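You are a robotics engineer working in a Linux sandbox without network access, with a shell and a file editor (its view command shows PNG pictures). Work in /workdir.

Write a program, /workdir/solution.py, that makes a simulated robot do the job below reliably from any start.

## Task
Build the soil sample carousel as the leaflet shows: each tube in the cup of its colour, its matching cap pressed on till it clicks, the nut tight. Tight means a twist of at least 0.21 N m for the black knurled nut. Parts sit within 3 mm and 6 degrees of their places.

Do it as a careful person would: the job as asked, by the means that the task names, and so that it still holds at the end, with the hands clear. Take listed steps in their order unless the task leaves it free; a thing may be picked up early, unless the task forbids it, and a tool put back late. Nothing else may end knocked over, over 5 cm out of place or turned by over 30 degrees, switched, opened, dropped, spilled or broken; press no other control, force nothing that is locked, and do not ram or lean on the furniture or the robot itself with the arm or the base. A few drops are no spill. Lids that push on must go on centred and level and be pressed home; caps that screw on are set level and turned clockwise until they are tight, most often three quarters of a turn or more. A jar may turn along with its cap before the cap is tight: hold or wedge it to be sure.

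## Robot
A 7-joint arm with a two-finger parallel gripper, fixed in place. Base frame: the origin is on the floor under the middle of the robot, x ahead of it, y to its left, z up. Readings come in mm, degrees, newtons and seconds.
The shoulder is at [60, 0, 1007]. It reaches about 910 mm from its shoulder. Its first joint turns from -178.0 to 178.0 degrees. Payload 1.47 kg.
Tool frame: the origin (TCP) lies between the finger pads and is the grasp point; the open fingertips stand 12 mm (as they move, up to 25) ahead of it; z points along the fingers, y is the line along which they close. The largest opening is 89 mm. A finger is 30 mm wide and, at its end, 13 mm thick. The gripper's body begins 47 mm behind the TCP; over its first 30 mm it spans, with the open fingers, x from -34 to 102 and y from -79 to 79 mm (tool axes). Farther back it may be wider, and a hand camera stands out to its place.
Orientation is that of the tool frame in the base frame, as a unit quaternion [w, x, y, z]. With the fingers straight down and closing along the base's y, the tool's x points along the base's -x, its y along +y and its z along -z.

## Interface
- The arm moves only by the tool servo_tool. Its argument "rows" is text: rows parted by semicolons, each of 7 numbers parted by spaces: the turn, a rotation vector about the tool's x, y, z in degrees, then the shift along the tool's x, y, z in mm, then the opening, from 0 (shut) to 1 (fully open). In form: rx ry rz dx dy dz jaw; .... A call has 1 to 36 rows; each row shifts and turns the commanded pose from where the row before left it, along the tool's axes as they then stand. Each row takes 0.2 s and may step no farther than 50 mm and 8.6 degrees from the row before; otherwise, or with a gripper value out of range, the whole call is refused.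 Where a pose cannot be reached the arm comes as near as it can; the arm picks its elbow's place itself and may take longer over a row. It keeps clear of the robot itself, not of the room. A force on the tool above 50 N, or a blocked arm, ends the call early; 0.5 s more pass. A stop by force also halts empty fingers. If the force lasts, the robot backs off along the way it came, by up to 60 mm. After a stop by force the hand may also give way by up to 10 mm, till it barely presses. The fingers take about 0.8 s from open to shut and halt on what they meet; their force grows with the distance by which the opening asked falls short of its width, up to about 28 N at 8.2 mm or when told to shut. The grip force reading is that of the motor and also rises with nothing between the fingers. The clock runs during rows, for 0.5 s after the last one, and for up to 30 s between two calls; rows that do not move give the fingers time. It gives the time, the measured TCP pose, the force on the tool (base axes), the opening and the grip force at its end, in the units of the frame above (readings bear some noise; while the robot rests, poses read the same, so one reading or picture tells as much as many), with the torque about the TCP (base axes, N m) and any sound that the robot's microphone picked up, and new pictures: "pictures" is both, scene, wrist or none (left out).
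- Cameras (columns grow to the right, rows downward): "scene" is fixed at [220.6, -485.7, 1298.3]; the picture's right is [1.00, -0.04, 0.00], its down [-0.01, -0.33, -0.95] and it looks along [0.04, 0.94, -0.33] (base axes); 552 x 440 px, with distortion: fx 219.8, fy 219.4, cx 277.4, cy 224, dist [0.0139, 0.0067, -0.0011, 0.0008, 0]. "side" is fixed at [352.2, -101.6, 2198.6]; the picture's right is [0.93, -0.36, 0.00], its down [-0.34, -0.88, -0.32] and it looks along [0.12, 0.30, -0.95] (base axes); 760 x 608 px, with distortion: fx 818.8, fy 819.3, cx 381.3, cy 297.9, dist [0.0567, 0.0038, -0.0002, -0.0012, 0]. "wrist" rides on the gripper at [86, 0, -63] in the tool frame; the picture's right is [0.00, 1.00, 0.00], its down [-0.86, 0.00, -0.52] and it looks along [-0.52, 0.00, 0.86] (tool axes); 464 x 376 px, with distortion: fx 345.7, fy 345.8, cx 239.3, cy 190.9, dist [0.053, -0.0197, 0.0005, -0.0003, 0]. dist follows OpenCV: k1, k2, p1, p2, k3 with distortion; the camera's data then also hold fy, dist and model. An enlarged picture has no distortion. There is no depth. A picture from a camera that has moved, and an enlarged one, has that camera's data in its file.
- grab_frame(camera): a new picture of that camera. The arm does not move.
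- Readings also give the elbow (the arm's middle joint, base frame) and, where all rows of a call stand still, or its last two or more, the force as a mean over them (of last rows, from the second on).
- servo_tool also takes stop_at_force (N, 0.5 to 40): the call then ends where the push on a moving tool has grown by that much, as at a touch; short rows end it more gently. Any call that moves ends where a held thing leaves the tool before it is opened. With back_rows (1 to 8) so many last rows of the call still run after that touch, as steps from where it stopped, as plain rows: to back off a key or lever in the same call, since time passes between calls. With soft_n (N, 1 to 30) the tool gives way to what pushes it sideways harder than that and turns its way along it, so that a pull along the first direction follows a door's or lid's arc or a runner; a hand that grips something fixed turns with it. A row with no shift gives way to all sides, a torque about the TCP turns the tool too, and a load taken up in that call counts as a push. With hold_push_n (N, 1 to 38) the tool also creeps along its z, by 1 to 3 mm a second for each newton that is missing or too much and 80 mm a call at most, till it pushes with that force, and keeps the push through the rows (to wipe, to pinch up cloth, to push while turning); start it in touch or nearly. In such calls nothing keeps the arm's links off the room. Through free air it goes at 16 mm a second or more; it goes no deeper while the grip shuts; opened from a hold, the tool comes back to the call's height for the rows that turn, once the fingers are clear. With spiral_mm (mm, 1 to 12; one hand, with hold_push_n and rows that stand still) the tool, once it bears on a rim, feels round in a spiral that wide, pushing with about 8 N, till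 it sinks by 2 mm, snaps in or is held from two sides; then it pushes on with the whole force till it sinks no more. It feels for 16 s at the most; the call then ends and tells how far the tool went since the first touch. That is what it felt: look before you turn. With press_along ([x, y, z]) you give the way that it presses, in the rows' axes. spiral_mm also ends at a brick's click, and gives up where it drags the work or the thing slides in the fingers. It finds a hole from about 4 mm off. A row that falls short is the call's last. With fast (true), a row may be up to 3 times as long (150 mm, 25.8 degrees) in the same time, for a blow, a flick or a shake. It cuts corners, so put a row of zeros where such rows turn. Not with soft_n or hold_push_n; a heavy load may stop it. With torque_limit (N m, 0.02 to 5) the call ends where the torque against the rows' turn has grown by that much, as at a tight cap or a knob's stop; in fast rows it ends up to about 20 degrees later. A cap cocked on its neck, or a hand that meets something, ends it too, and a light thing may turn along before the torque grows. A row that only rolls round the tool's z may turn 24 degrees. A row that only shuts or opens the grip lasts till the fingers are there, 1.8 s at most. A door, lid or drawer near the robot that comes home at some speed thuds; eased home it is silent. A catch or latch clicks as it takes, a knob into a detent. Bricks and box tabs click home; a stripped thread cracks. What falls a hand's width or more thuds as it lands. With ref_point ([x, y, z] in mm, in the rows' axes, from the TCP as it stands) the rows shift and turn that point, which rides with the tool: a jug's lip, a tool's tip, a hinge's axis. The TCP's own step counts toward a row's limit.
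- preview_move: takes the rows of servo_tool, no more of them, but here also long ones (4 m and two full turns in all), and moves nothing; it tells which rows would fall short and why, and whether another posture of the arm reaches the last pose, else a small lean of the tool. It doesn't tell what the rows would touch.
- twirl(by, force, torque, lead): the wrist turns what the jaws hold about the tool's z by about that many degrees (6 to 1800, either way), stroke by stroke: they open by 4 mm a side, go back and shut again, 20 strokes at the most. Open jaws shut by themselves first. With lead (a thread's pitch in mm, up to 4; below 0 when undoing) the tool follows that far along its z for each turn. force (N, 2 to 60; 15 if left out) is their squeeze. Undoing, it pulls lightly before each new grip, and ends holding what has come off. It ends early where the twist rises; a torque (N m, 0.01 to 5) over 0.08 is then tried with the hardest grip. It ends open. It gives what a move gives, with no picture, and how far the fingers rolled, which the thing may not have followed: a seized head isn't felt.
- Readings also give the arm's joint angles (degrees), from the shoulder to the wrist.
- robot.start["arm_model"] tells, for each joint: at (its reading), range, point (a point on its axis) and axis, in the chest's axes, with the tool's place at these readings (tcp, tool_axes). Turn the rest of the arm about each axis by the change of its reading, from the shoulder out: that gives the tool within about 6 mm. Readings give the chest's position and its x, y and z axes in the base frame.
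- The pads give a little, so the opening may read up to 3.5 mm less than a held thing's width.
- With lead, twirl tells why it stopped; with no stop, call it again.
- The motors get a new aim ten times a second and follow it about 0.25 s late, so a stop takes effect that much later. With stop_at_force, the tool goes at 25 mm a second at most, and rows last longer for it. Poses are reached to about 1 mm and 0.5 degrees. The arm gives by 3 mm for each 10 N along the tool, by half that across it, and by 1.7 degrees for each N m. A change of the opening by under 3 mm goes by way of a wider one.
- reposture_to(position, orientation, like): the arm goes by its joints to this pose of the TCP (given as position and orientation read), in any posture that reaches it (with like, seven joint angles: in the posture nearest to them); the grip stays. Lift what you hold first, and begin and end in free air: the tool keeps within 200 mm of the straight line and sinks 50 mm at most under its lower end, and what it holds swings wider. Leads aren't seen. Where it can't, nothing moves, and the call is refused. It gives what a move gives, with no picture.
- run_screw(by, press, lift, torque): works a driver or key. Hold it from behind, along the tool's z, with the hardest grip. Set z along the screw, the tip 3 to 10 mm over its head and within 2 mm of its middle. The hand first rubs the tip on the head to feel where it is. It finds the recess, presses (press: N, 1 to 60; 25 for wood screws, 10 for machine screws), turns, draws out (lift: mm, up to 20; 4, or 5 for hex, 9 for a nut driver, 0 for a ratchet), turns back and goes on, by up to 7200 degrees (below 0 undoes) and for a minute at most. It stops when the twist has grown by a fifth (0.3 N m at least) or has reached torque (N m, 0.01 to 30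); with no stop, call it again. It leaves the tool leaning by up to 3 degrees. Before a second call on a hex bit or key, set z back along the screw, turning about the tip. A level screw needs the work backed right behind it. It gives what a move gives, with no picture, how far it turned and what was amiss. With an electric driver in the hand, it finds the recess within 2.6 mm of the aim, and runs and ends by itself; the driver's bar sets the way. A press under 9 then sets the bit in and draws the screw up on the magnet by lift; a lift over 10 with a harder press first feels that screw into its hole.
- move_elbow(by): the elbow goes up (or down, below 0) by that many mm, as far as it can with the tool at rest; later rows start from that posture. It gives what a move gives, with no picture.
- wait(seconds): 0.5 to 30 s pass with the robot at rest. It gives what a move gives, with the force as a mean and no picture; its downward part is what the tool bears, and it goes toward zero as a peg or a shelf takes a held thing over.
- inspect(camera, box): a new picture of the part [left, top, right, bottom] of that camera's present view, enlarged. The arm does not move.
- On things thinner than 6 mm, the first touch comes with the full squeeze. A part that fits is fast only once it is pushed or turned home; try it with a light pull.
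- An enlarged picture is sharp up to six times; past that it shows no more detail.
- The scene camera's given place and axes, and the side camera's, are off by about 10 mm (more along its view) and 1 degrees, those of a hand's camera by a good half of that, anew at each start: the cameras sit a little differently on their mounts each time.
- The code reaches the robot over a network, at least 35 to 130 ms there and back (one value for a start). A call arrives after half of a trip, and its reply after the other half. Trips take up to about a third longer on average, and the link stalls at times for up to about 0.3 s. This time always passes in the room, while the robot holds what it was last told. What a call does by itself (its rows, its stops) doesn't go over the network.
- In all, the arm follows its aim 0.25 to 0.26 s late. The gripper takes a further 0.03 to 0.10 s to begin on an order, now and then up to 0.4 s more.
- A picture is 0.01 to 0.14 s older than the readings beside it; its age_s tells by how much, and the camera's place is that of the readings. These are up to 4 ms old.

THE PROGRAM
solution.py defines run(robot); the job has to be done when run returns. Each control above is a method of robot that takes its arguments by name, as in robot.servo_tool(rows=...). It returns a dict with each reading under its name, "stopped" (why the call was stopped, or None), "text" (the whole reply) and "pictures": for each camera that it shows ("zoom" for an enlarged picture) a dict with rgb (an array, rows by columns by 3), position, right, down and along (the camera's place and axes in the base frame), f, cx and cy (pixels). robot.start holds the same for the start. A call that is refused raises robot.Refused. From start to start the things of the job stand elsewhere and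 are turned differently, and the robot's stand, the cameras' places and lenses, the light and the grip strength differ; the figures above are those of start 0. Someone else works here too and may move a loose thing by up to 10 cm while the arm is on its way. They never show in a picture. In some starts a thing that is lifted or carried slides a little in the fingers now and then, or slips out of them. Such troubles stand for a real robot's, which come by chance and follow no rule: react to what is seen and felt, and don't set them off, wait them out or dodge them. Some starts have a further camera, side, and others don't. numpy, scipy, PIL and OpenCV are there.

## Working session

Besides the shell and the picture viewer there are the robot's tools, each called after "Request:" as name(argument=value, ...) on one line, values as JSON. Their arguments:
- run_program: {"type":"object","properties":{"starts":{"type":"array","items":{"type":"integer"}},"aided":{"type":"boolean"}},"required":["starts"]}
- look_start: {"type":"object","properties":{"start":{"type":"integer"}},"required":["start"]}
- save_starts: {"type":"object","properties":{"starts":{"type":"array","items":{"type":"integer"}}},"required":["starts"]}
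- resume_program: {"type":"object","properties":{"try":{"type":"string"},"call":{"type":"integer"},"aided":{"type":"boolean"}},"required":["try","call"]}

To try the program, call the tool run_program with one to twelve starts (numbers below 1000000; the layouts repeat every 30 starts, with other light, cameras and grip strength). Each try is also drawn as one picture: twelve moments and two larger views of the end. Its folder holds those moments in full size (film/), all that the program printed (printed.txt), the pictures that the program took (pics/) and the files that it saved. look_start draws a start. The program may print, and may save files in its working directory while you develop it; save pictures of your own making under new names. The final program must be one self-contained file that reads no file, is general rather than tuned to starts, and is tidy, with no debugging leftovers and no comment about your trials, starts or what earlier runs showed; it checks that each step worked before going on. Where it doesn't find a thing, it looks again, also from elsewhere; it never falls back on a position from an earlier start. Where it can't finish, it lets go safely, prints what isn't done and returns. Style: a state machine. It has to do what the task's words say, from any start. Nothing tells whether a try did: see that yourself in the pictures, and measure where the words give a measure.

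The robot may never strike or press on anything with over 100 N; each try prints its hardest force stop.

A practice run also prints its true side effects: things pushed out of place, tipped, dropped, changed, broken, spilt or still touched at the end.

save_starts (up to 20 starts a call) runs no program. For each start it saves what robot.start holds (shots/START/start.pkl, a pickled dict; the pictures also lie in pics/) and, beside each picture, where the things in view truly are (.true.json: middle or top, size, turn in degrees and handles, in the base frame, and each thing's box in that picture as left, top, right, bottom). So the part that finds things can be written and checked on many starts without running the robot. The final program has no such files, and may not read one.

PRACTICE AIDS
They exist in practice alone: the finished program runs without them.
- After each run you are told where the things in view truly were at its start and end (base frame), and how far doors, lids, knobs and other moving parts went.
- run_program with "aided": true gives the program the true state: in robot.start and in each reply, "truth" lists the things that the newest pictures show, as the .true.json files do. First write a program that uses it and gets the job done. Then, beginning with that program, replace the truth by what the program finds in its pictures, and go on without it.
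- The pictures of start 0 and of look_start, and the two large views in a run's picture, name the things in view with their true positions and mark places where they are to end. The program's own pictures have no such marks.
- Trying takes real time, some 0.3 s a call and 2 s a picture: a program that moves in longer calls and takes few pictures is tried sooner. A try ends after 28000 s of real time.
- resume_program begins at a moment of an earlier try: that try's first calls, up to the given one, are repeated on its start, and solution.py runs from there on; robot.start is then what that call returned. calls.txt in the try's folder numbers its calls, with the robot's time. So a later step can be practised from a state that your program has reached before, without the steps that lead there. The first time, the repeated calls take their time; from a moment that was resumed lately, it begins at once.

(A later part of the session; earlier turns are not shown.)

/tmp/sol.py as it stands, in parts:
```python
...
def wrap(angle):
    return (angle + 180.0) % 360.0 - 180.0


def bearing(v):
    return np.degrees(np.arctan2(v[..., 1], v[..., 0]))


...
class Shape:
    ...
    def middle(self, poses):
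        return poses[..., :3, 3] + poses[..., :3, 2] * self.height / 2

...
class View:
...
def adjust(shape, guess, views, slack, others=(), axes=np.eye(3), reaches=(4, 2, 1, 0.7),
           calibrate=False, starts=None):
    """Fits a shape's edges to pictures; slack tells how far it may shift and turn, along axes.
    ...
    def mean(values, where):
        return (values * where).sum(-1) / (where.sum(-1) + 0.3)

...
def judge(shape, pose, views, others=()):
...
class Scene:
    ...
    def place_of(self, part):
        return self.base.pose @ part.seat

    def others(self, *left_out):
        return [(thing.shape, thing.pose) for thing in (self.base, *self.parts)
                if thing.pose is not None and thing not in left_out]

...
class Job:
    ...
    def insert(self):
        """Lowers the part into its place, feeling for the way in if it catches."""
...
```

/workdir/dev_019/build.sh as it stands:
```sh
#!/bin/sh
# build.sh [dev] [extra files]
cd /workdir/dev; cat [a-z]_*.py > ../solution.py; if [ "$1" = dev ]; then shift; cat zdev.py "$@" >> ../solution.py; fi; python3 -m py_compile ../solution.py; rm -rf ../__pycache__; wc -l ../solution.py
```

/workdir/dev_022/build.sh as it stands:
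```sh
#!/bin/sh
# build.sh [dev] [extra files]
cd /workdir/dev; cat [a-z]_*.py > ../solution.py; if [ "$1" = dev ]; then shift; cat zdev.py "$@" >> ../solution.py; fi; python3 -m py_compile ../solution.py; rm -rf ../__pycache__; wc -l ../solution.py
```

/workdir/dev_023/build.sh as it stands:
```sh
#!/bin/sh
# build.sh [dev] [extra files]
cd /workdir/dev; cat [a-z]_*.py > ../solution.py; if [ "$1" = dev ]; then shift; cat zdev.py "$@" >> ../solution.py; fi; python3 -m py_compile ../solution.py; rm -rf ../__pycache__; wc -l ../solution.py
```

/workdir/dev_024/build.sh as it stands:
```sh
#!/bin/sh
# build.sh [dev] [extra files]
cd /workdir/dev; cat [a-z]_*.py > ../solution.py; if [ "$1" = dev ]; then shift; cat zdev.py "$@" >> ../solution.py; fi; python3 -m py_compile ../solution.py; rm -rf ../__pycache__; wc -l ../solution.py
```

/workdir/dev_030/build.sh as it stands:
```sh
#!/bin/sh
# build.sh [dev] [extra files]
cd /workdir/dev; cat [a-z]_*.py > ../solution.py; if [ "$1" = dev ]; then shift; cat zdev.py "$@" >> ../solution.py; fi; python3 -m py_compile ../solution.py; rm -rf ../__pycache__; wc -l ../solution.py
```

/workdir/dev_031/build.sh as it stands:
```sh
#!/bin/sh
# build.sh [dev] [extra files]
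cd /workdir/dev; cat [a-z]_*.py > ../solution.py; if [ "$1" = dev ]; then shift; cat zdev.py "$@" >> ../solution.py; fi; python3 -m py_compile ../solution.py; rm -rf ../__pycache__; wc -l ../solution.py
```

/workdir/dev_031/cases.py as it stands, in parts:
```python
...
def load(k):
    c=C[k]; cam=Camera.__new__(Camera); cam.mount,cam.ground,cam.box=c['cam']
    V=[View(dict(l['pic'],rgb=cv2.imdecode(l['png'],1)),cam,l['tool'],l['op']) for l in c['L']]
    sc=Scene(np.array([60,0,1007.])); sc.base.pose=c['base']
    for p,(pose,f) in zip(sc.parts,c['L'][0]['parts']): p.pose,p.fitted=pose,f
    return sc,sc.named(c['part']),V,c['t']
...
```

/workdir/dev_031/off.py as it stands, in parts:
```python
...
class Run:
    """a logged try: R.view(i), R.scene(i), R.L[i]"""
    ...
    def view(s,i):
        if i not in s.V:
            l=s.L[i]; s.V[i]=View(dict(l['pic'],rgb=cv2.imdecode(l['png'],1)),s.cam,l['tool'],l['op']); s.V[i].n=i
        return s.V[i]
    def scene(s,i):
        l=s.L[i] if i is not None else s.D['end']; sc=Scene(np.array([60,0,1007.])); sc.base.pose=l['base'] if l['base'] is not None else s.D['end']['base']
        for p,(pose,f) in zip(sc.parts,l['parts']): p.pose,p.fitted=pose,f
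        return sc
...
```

```bash
cd /workdir; sh dev/build.sh; ls shots/0/pics; python3 -c "
import json,glob
j=json.load(open(glob.glob('shots/0/pics/*side*.true.json')[0])); j=j if isinstance(j,list) else j.get('things',j)
print(json.dumps(j[0])); print(json.dumps(j[5])); print(set(k for t in j for k in t))"
```

```text
2263 ../solution.py
000_scene.json
000_scene.png
000_scene.true.json
000_side.json
000_side.png
000_side.true.json
000_wrist.json
000_wrist.png
000_wrist.true.json
{"name": "brass collar", "centre": [499.0, 246.0, 744.0], "size": [28.0, 28.0, 9.0], "yaw": -73.0, "tilt": 0, "foot_top_z": [740.0, 749.0], "box": [384, 351, 399, 367]}
{"name": "yellow sample tube", "centre": [520.0, 358.0, 783.0], "size": [26.0, 26.0, 75.0], "yaw": 5.0, "tilt": 0, "foot_top_z": [746.0, 821.0], "box": [372, 281, 387, 307]}
{'name', 'size', 'yaw', 'box', 'tilt', 'foot_top_z', 'centre'}
```

View /workdir/start0/pics/000_side.png

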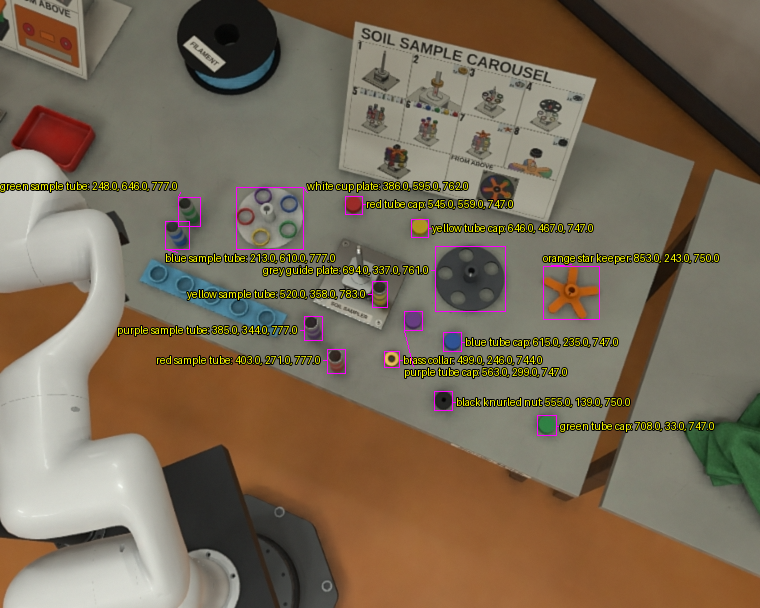

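```bash
cd /workdir; export OMP_NUM_THREADS=1 OPENBLAS_NUM_THREADS=1; sed -n '/^class Run/,$p' dev/off.py | tail -12; cat > /tmp/y2.py <<'EOF'
import sys; sys.path.insert(0,'/workdir/dev')
from off import *
E=[]
for d in sorted(glob.glob('/workdir/runs/023_*/log.pkl')+glob.glob('/workdir/runs/03[01]_*/log.pkl')+glob.glob('/workdir/runs/028_*/log.pkl')):
    R=Run(d.split('/')[-2]); I=[i for i,l in enumerate(R.L) if l['state']=='check' and l['part']=='red cap' and l['png'] is not None]
    if not I: continue
    i=I[-1]; sc=R.scene(i); v=R.view(i); T=R.L[i]['truth']; est=[]; tr=[]; q=[]
    for p in sc.parts:
        if p.kind!='cap': continue
        pl=sc.place_of(p); o=sc.others(p)
        s=judge(p.shape,adjust(p.shape,pl,[v],(2,2,0.2,1,1,0),o,reaches=(3,2,1,0.7)),[v],o)
        a=lambda xy: wrap(bearing(np.array(xy[:2])-sc.spindle)-bearing(pl[:2,3]-sc.spindle))
        if p.name in T: tr.append(a(T[p.name]['centre']))
        if s.good: est.append(a(p.shape.middle(s.pose)))
        q.append('%.1f'%s.edges)
    E.append((np.mean(est),np.median(est),np.mean(tr),len(est)))
    if abs(np.mean(tr))>1 or abs(E[-1][0]-E[-1][2])>.5 or len(est)<4: print(d.split('/')[-2],np.round(est,1),'-> %.2f truth %.2f'%(np.mean(est),np.mean(tr)),' '.join(q))
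E=np.array(E); print(len(E),'rms err mean %.2f median %.2f'%(np.std(E[:,0]-E[:,2]),np.std(E[:,1]-E[:,2])),'truth rms %.2f'%np.std(E[:,2]),np.bincount(E[:,3].astype(int)))
EOF
python3 /tmp/y2.py
```

```text
        return s.V[i]
    def scene(s,i):
        l=s.L[i] if i is not None else s.D['end']; sc=Scene(np.array([60,0,1007.])); sc.base.pose=l['base'] if l['base'] is not None else s.D['end']['base']
        for p,(pose,f) in zip(sc.parts,l['parts']): p.pose,p.fitted=pose,f
        return sc
    def where(s,state=None,part=None):
        return [i for i,l in enumerate(s.L) if (state is None or l['state']==state) and (part is None or (l['part'] and part in l['part']))]
    def truth0(s):
        T={}
        for i in s.where('survey')[::-1]: T.update(s.L[i]['truth'])
        return T
def rr(x,n=1): return np.round(np.asarray(x,float),n).tolist()
023_start151 [0.4 0.8 0.9 1.6 1.4] -> 1.00 truth 1.08 1.0 1.0 1.0 1.0 1.0
023_start159 [-3.  -1.6 -1.1 -1.2 -0.9] -> -1.55 truth -1.44 1.0 1.0 1.0 0.9 0.9
028_start51 [-1.2 -1.7 -1.9 -0.2 -0.2] -> -1.05 truth -1.08 0.9 1.0 0.9 1.0 0.9
028_start53 [-0.9 -1.6 -2.9 -3.  -2.8] -> -2.23 truth -2.44 1.0 1.0 0.9 1.0 1.0
028_start54 [2.5 1.9 1.5 2.3 0.9] -> 1.82 truth 1.80 0.9 1.0 1.0 0.9 0.9
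028_start56 [-2.6 -2.  -1.5 -1.5 -1.3] -> -1.77 truth -2.07 0.9 1.0 1.0 1.0 0.8
030_start52 [2.2 2.4 0.8 1.2 1.3] -> 1.57 truth 1.45 1.0 1.0 1.0 1.0 1.0
030_start84 [-2.4 -2.1 -1.6 -2.1 -1.8] -> -2.02 truth -1.94 1.0 0.9 1.0 0.9 0.9
031_start110 [1.4 1.7 1.5 2.1 2.4] -> 1.82 truth 1.79 1.0 1.0 1.0 1.0 0.7
44 rms err mean 0.18 median 0.27 truth rms 0.88 [ 0  0  0  0  6 38]
```

```bash
cd /workdir; ls; sh dev/build.sh; cmp solution.py final_031.py && echo same; wc -l solution.py; awk 'length>110' solution.py | wc -l
```

```text
dev
dev_019
dev_022
dev_023
dev_024
dev_030
dev_031
final_024.py
final_031.py
pics
runs
shots
solution.py
start0
2263 ../solution.py
same
2263 solution.py
0
```

```bash
cd /workdir; cat dev/g_job.py
```

```text
# ---------------------------------------------------------------------------------------------
# The job
# ---------------------------------------------------------------------------------------------

NUT_TWIST = 0.27        # N m, a safe way above the 0.21 that is asked for
THREAD_PITCH = 1.25
THREAD_LENGTH = 8.0
CAP_PRESS = 16.0
MOST_SETBACKS = 40
MOST_TRIPS = 15         # to one part
MOST_SWEEPS = 6         # without a part being fitted

# Arcs of views: azimuths, the camera's distance and height from the shoulder, heading, tilt.
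SWEEPS = [[(range(-65, 100, 20), 500, 180, 100, -5), (range(100, -51, -25), 600, 275, 180, -50)],
          [(range(125, -50, -20), 540, 180, 265, -5), (range(-75, 130, 25), 400, 190, 180, -31)]]

# Views of the base: heading against its azimuth, tilt, and the TCP's height over the spindle.
CALIBRATION = [(45, 0, 60), (70, 20, 90), (110, -30, 80), (135, 0, 60), (180, -38, 90), (180, 15, 150),
               (225, 0, 60), (250, -30, 130), (290, 20, 90), (315, 0, 60)]


class State(Enum):
    SURVEY = auto()
    CALIBRATE = auto()
    TAKE_STOCK = auto()
    CHOOSE = auto()
    SEARCH = auto()
    APPROACH = auto()
    GRASP = auto()
    SET_DOWN = auto()
    CARRY = auto()
    ALIGN = auto()
    INSERT = auto()
    CLICK = auto()
    TIGHTEN = auto()
    RELEASE = auto()
    CHECK = auto()
    RECOVER = auto()
    FINISH = auto()
    ABANDON = auto()
    END = auto()


class Job:
    """Each state is the method of its name, and gives the next state."""

    def __init__(self, robot):
        self.robot, self.arm = robot, Arm(robot)
        self.camera = Camera(robot.start["pictures"]["wrist"], self.arm.measured)
        self.scene = Scene(self.arm.shoulder)
        self.planner = Planner(self.arm, self.scene)
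        self.sweeps, self.views, self.depths = 0, [], []
        self.calibrated, self.setbacks = False, 0
        self.part = self.errand = self.berth = None
        self.holding = False
        self.mishaps = (Trouble, robot.Refused, ValueError, IndexError)     # the last two: a fit to nothing

    def run(self):
        state = State.SURVEY
        while state is not State.END:
            try:
                state = getattr(self, state.name.lower())()
            except self.mishaps as trouble:
                print(f"{state.name.lower()}: {trouble}")
                state = State.RECOVER
            except GiveUp as reason:
                print(f"giving up: {reason}")
                state = State.ABANDON

    # -- helpers ----------------------------------------------------------------------------

    def look(self):
        self.arm.settle()
        picture = self.robot.inspect(camera="wrist", box=self.camera.box)["pictures"]["zoom"]
        return View(picture, self.camera, self.arm.measured, self.arm.opening)

    def cloud(self):
        return np.vstack([apply(view.pose, points) for view, points in self.depths])

    def gripping(self):
        return self.arm.jaw == 0 and -5 < self.arm.opening - self.part.shape.grip_width < 3

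    def clicked(self):
        """Whether a cap has clicked since the last grasp."""
        return "snap" in self.arm.heard

    def loosen(self):
        self.arm.set_opening(self.part.shape.grip_width + GRIP_PLAY)
        self.holding = False

    def ensure(self, arrived=True):
        """After a move: the load has to be there still, and the hand where it was sent."""
        if self.holding and not self.gripping():
            self.holding = False
            self.part.lose(self.arm.measured[:3, 3])
            raise Trouble(f"the {self.part.name} slipped out of the fingers")
        if not arrived:
            raise Trouble(f"a move ended early ({self.arm.reply['stopped']})")

    def travel(self, goal):
        arm, load = self.arm, (self.part, self.errand.hold) if self.holding else ()
        up, across, down = self.planner.route(goal, arm.opening, *load)
        for leg in (up, across, down):
            if norm(np.ptp([*map(tool_frame, leg), arm.aim], axis=0).ravel()) > 0.01:
                arrived = arm.glide(leg, gently=self.holding) if leg is across else arm.follow(leg)
                if not arrived and "force" in (arm.reply["stopped"] or ""):
                    self.planner.headroom = 44.0
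                self.ensure(arrived)

    def rise(self, height):
        """Goes straight up, as far towards a height as the arm reaches."""
        goals = [raised(self.arm.hand, by) for by in np.linspace(max(height - self.arm.hand[2], 0), 0, 8)]
        self.arm.line(next((goal for goal in goals if self.arm.ease(goal) > -4), goals[-1]))
        self.ensure(not self.arm.reply["stopped"])

    def get_clear(self):
        near = norm(self.arm.hand[:2] - self.scene.spindle) < 70
        self.rise(self.scene.table + (SPINDLE_TIP + 100 if near else 170))

    def look_about(self, point, distance, count):
        views = []
        for hand in self.planner.vantages(self.camera, point, distance, count):
            self.travel(hand)
            views.append(self.look())
        return views

    def see_hold(self, view):
        """Learns how the part sits between the fingers; False if it does not show there."""
        self.ensure()
        shape = self.part.shape
        sighting = seen_hold(shape, self.errand.hold, view)
        if not sighting.good:
            return False
        if shape.symmetry > 1:
            marked, clearness = turn_to_mark(shape, sighting.pose, [view])
            sighting.pose = marked if clearness > 1.5 else sighting.pose
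        self.errand.hold = np.linalg.inv(view.tool) @ sighting.pose
        return True

    def see_fitted(self, part, views, others):
        """Fits a part about its place on the carousel."""
        height = 0.2 if part.fitted else 1.5
        slack = (0.4, 0.4, height, 0, 0, 3) if part.on_spindle else (2, 2, height, 1, 1, 0)
        pose = adjust(part.shape, self.scene.place_of(part), views, slack, others, reaches=(3, 2, 1, 0.7))
        return judge(part.shape, pose, views, others)

    def nearest_berth(self, heading, place=None):
        hands = self.planner.berths(self.part, self.errand.hold, place)
        return hands[abs(wrap(hands[:, 3] - heading)).argmin()]

    def height_left(self):
        """How far the held part is above where it is to be let go."""
        return self.arm.measured[2, 3] - self.berth[2]

    def straighten(self):
        """Takes up the play of a tube and the plates: brings what is held exactly over its place."""
        home = self.nearest_berth(self.berth[3])[:2]
        for _ in range(5):
            if norm(self.arm.measured[:2, 3] - home) < 0.5:
                break
            self.ensure(self.arm.steer(home, -0.3 * (self.arm.push > 1)))
        return home

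    # -- states -----------------------------------------------------------------------------

    def survey(self):
        """Takes pairs of pictures all over the table."""
        if self.sweeps == MOST_SWEEPS:
            raise GiveUp("a part cannot be found or taken")
        arm, arcs = self.arm, SWEEPS[self.sweeps % len(SWEEPS)]
        hands = [self.camera.hand_at(arm.shoulder + reach * towards(azimuth) + height * UP,
                                     azimuth + heading, tilt)
                 for azimuths, reach, height, heading, tilt in arcs for azimuth in azimuths]
        self.sweeps, self.views, self.depths = self.sweeps + 1, [], []
        arm.set_opening(FULL_OPENING)
        if self.calibrated:
            azimuth = bearing(arm.hand[:3] - arm.shoulder)
            self.travel(np.r_[arm.shoulder + 450 * towards(azimuth) + 120 * UP, azimuth + 180, 0])
        for hand in hands:
            with suppress(self.robot.Refused):
                self.ensure(arm.swing(hand))
                first = self.look()
                self.ensure(arm.line(np.r_[hand[:3] + 60 * tool_axes(hand)[:, 1], hand[3:]]))
                self.views += [first, self.look()]
                self.depths.append((first, depth_points(*self.views[-2:])))
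        if not self.views:
            raise Trouble("no point of view can be reached")
        return State.TAKE_STOCK if self.calibrated else State.CALIBRATE

    def calibrate(self):
        """Finds the base, and looks at it from all sides to learn how the camera sits."""
        scene, mount = self.scene, self.camera.mount
        scene.find_base(self.views[::2], self.cloud())
        if scene.base.pose is None:
            return State.SURVEY
        scene.map_clutter(self.cloud(), self.views)
        tip, views = apply(scene.base.pose, SPINDLE_TIP * UP), []
        for heading, tilt, height in CALIBRATION:
            heading += bearing(tip - scene.shoulder)
            hand = np.r_[tip + height * UP, heading, 0]
            if tilt:
                distance = (height + 140) / np.cos(np.radians(tilt + CAMERA_TILT))
                hand = self.camera.hand_facing(tip - 70 * UP, distance, heading, tilt)
            if self.planner.is_free(hand):
                self.travel(hand)
                views.append(self.look())
        sighting = scene.calibrate(views + showing(self.views[::2], scene.base.pose[:3, 3]))
        if sighting.edges < 0.65 or sighting.mark < 0.5:
            print("the base does not show clearly")
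            self.camera.mount = mount
            self.rise(self.arm.shoulder[2] + 120)
            return State.SURVEY
        scene.learn_ground(self.views)
        self.calibrated = True
        return State.TAKE_STOCK

    def take_stock(self):
        """Finds the loose parts, the clutter and the bare table in the survey."""
        scene = self.scene
        scene.review(self.views)
        for part in sorted(scene.loose, key=lambda part: (part.kind == "tube", -part.shape.radius)):
            if part.pose is None:
                scene.find(part, self.views)
                part.searches += 1
        scene.map_clutter(self.cloud(), self.views)
        scene.map_table(self.views)
        return State.CHOOSE

    def choose(self):
        """Has lost parts sought, those that are not yet needed only twice; then plans an errand."""
        loose = self.scene.loose
        if not loose:
            return State.FINISH
        for self.part in loose:
            if self.part.pose is None and self.part.searches == 0:
                return State.SEARCH
        if any(part.pose is None and (part.searches < 2 or part is loose[0]) for part in loose):
            return State.SURVEY
        self.part = loose[0]
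        if self.scene.is_home(self.part):
            self.part.fitted = True
            return State.CHOOSE
        self.errand = self.planner.next_errand()
        if self.errand is None:
            print(f"there is no way to go on with the {self.part.name}")
            for part in loose:
                part.pose = None
            return State.SURVEY
        self.part = self.errand.part
        self.part.trips += 1
        if self.part.trips > MOST_TRIPS:
            raise GiveUp(f"the {self.part.name} has been tried too often")
        return State.APPROACH

    def search(self):
        """Looks about where a part was last, and sees whether its neighbours are still there."""
        scene, part = self.scene, self.part
        self.arm.set_opening(FULL_OPENING)
        near = norm(part.last_seen[:2] - scene.spindle) < 100
        views = self.look_about(np.r_[part.last_seen[:2], scene.table + (70 if near else 20)], 340, 3 + near)
        part.searches = 1
        scene.review(views)
        for lost in scene.loose:
            if lost.pose is None:
                scene.find(lost, views)
        return State.CHOOSE

    def approach(self):
        """Hovers over the part and sees whether it and its neighbours are still there."""
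        errand, part = self.errand, self.part
        part.failed_grasps.append(errand.pick)
        self.arm.set_opening(errand.opening)
        self.travel(errand.hover)
        view, before = self.look(), part.pose
        sighting = self.scene.sight(part, before, [view])
        turned = abs(wrap(yaw_of(before) - yaw_of(sighting.pose))) * (part.shape.symmetry > 0)
        changed = (turned > 6 or norm(sighting.pose[:3, 3] - before[:3, 3]) > 4
                   or sighting.pose[:3, 2] @ before[:3, 2] < 0.997)
        if not sighting.good or (changed and sighting.edges < 0.8):
            part.lose()
            part.mirages += 1
            raise Trouble(f"the {part.name} is not where it was")
        part.failed_grasps.pop()
        part.pose, part.mirages = sighting.pose, 0
        self.scene.review([view])
        if changed or any(other.pose is None and other.searches == 0 for other in self.scene.loose):
            return State.CHOOSE
        errand.pick[:3] += part.shape.middle(part.pose) - part.shape.middle(before)
        return State.GRASP

    def grasp(self):
        """Feels its way down to the part, grips it and lifts it."""
        arm, errand, part = self.arm, self.errand, self.part
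        self.ensure(arm.line(errand.hover))
        arm.feel(errand.pick, 4)
        reached = norm(arm.measured[:3, 3] - errand.pick[:3]) < 2.8
        if reached:
            arm.set_opening(0)
        if not self.gripping():
            part.failed_grasps.append(errand.pick)
            part.lose()
            arm.set_opening(errand.opening)
            arm.line(errand.hover)
            raise Trouble(f"the fingers did not {'close on' if reached else 'get down to'} the {part.name}")
        errand.hold = centred(np.linalg.inv(arm.measured) @ part.pose)
        self.holding, part.finished, arm.heard = True, False, ""
        if part.kind in ("cap", "nut") and errand.fitting and self.scene.over_place(part):
            self.berth = self.nearest_berth(errand.pick[3], frame(
                np.r_[part.pose[:2, 3], self.scene.place_of(part)[2, 3]]))
            return State.INSERT
        self.ensure(arm.line(errand.hover if errand.axial else raised(errand.pick, LIFT), step=15))
        return State.CARRY if errand.fitting else State.SET_DOWN

    def set_down(self):
        """Puts the part on a free spot of the table."""
        arm, errand, part = self.arm, self.errand, self.part
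        errand.fitting = False
        if errand.spot is None and not self.planner.find_spot(errand):
            raise GiveUp(f"there is no free spot for the {part.name}")
        spot, errand.spot = errand.spot, None
        part.shunned.append((spot, 50))
        self.travel(raised(self.planner.setting_down(errand, spot, [errand.heading])[0], LIFT))
        seen = self.see_hold(self.look())
        hand = self.planner.setting_down(errand, spot, [errand.heading])[0]
        hand[4] = np.clip(hand[4], max(arm.hand[4] - 15, -74), arm.hand[4] + 15)
        hand = self.planner.grounded(hand, part, errand.hold)
        self.ensure(arm.line(raised(hand, LIFT)))
        arm.feel(raised(hand, -4), 3)
        self.ensure()
        early = arm.measured[2, 3] - hand[2]
        if early > (25 if part.failures % 2 or not seen else 5):
            raise Trouble("the spot is not free")
        part.shunned.pop()
        pose = tool_frame(hand) @ errand.hold
        part.pose = levelled(pose)
        self.loosen()
        if not seen or early > 5 or pose[:3, 2] @ part.pose[:3, 2] < 0.99:
            part.lose()
        self.rise(hand[2] + HOVER)
        return State.CHOOSE

    def carry(self):
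        """Brings the part over its place."""
        self.berth = self.planner.berth(self.part, self.errand.hold)
        self.travel(raised(self.berth, self.part.entry))
        return State.ALIGN

    def align(self):
        """Sees how the part sits in the fingers and where its place truly is, and lines them up."""
        scene, part, view = self.scene, self.part, self.look()
        if not self.see_hold(view):
            raise Trouble(f"the {part.name} does not show well between the fingers")
        place = scene.place_of(part)
        if not part.on_spindle:
            socket = scene.socket(part)
            sighting = self.see_fitted(socket, [view], [*scene.others(part, socket),
                                                        (part.shape, view.tool @ self.errand.hold)])
            if sighting.good and seated(socket.shape, sighting.pose, scene.place_of(socket)):
                socket.pose = sighting.pose
            mouth = socket.shape.height * UP if part.kind == "cap" else np.r_[part.seat[:2, 3], 0]
            place[:2, 3] = apply(socket.pose, mouth)[:2]
        planned, self.berth = self.berth, self.nearest_berth(self.berth[3], place)
        if abs(self.berth[4] - planned[4]) > 12 or abs(wrap(self.berth[3] - planned[3])) > 25:
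            print(f"the {part.name} has turned in the fingers")
            self.get_clear()
            return State.SET_DOWN
        self.ensure(self.arm.line(raised(self.berth, self.part.entry - (30 if part.kind == "cap" else 8))))
        return State.INSERT

    def insert(self):
        """Lowers the part into its place, feeling for the way in if it catches."""
        arm, part = self.arm, self.part
        if part.kind == "nut":
            self.berth = raised(self.berth, THREAD_LENGTH)
        lowest = self.scene.table + SPINDLE_TIP - PALM + 4
        bears = not part.on_spindle or self.berth[2] > lowest
        if not bears:
            self.berth[2] = lowest

        def down():
            self.ensure()
            return self.height_left() < 2.5

        arm.feel(raised(self.berth, -3 * bears), 4)
        if not down():
            arm.press(10 if part.kind == "cap" else 7, spiral_mm=3)
        if not down() and part.shape.symmetry:
            arm.press(6, turns=[1] * 6 + [-1] * 12 + [1] * 6)
        if not down() and not self.clicked():
            raise Trouble(f"the {part.name} stops {self.height_left():.0f} mm short of its place")
        if part.kind == "tube":
            self.straighten()
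        return {"cap": State.CLICK, "nut": State.TIGHTEN}.get(part.kind, State.RELEASE)

    def click(self):
        """Presses the cap straight home till it clicks; one that stays silent is let go for a new grip."""
        arm, cap = self.arm, self.part
        home = self.straighten()
        eased, height = arm.hand, self.height_left()
        for _ in range(14):
            self.ensure(arm.steer(home, 1.5))
            sliding = self.height_left() < -4
            if arm.push > (4 if self.clicked() or sliding else CAP_PRESS):
                break
        if self.height_left() < -12 and not self.clicked():
            self.scene.socket(cap).lose()
            self.errand.fitting = False
            raise Trouble(f"there is no tube under the {cap.name}")
        self.ensure(arm.line(raised(eased, self.height_left() - height)))
        self.straighten()
        if self.clicked():
            print(f"the {cap.name} has clicked")
        elif self.scene.over_place(cap):
            print(f"the {cap.name} was on its tube already, and goes no farther")
        else:
            self.loosen()
            cap.lose(self.scene.place_of(cap)[:3, 3])
            raise Trouble(f"the {cap.name} has not clicked")
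        return State.RELEASE

    def tighten(self):
        """Runs the nut down, watching it sink, and then measures the twist that it bears."""
        arm, nut, scene = self.arm, self.part, self.scene
        place, hold, others = scene.place_of(nut), best_hold(nut.shape, 0, [0]), scene.others(nut)
        height, heading = THREAD_LENGTH, self.berth[3]
        nut.lose(place[:3, 3])
        for turn_of_hand in range(6):
            self.loosen()
            view = self.look()
            pose = adjust(nut.shape, frame(height * UP) @ place, [view], (0.3, 0.3, 4, 0, 0, 0), others)
            before, height = height, pose[2, 3] - place[2, 3]
            if not judge(nut.shape, pose, [view], others).good:
                raise Trouble("the nut is not on the spindle")
            if turn_of_hand and height > max(before - 0.7, 2):
                raise Trouble("the nut does not run down")
            self.ensure(arm.line(hands_for(hold, place[:3, 3] + max(height, 1.5) * UP, [heading])[0]))
            resists = arm.twirl(by=1080, force=15, torque=NUT_TWIST, lead=THREAD_PITCH)
            twist = self.twist_borne() if resists else 0.0
            if twist > 0.9 * NUT_TWIST:
                print(f"the nut bears a twist of {twist:.2f} N m")
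                return State.RELEASE
        raise Trouble("the nut does not get tight")

    def twist_borne(self):
        """Turns on by single degrees with the hardest grip, till the twist is reached."""
        arm, twists = self.arm, [0.0, 0.0]
        arm.set_opening(0)
        while self.gripping() and len(twists) < 18 and min(twists[-2:]) < NUT_TWIST:
            arm.run_rows([[0, 0, 1.0, 0, 0, 0]])
            twists.append(arm.reply["wrist_torque"][2])
        arm.aim = arm.measured
        return np.sort(twists)[-2:].mean()

    def release(self):
        self.loosen()
        self.part.finished = True
        self.part.lose(self.scene.place_of(self.part)[:3, 3])
        self.rise(self.scene.table + SPINDLE_TIP + 50)
        return State.CHECK

    def check(self):
        """Sees whether the part sits in its place, and the earlier ones still do."""
        scene, part = self.scene, self.part
        place, others = scene.place_of(part), scene.others(part)
        self.arm.set_opening(FULL_OPENING)
        views = [self.look()]
        for again in (True, False):
            sighting = self.see_fitted(part, views, others)
            if sighting.good and seated(part.shape, sighting.pose, place):
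                part.pose, part.fitted = sighting.pose, True
                self.sweeps %= len(SWEEPS)
                scene.review(views)
                return State.CHOOSE
            if again:
                views += self.look_about(part.shape.middle(place), 230, 2)
        raise Trouble(f"the {part.name} does not sit in its place")

    def recover(self):
        """Gets clear; a part that is still held is tried again, or set down for a new grip."""
        self.setbacks += 1
        if self.setbacks > MOST_SETBACKS:
            raise GiveUp("too much has gone wrong")
        if self.part is None:
            self.rise(self.arm.shoulder[2] + 120)
            return State.SURVEY
        self.part.failures += 1
        if self.holding and self.clicked():
            return State.RELEASE
        if not self.holding and self.arm.opening < self.part.shape.grip_width + 5:
            self.loosen()
        self.get_clear()
        if not self.holding:
            return State.CHOOSE
        return State.CARRY if self.errand.fitting and self.part.failures % 2 else State.SET_DOWN

    def finish(self):
        self.rise(self.scene.table + 350)
        print("The carousel is built.")
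        return State.END

    def abandon(self):
        """Puts down what is held, gets clear and tells what is left to do."""
        for step in (self.get_clear, self.set_down, self.let_go):
            with suppress(GiveUp, *self.mishaps):
                if self.holding:
                    step()
        if self.calibrated:
            with suppress(*self.mishaps):
                self.rise(self.scene.table + 350)
        print("Not done:", ", ".join(part.name for part in self.scene.loose))
        return State.END

    def let_go(self):
        """Lowers the held part onto whatever is below it."""
        self.arm.feel(raised(self.arm.hand, self.scene.table - self.arm.hand[2]), 3)
        self.loosen()


def run(robot):
    Job(robot).run()
```

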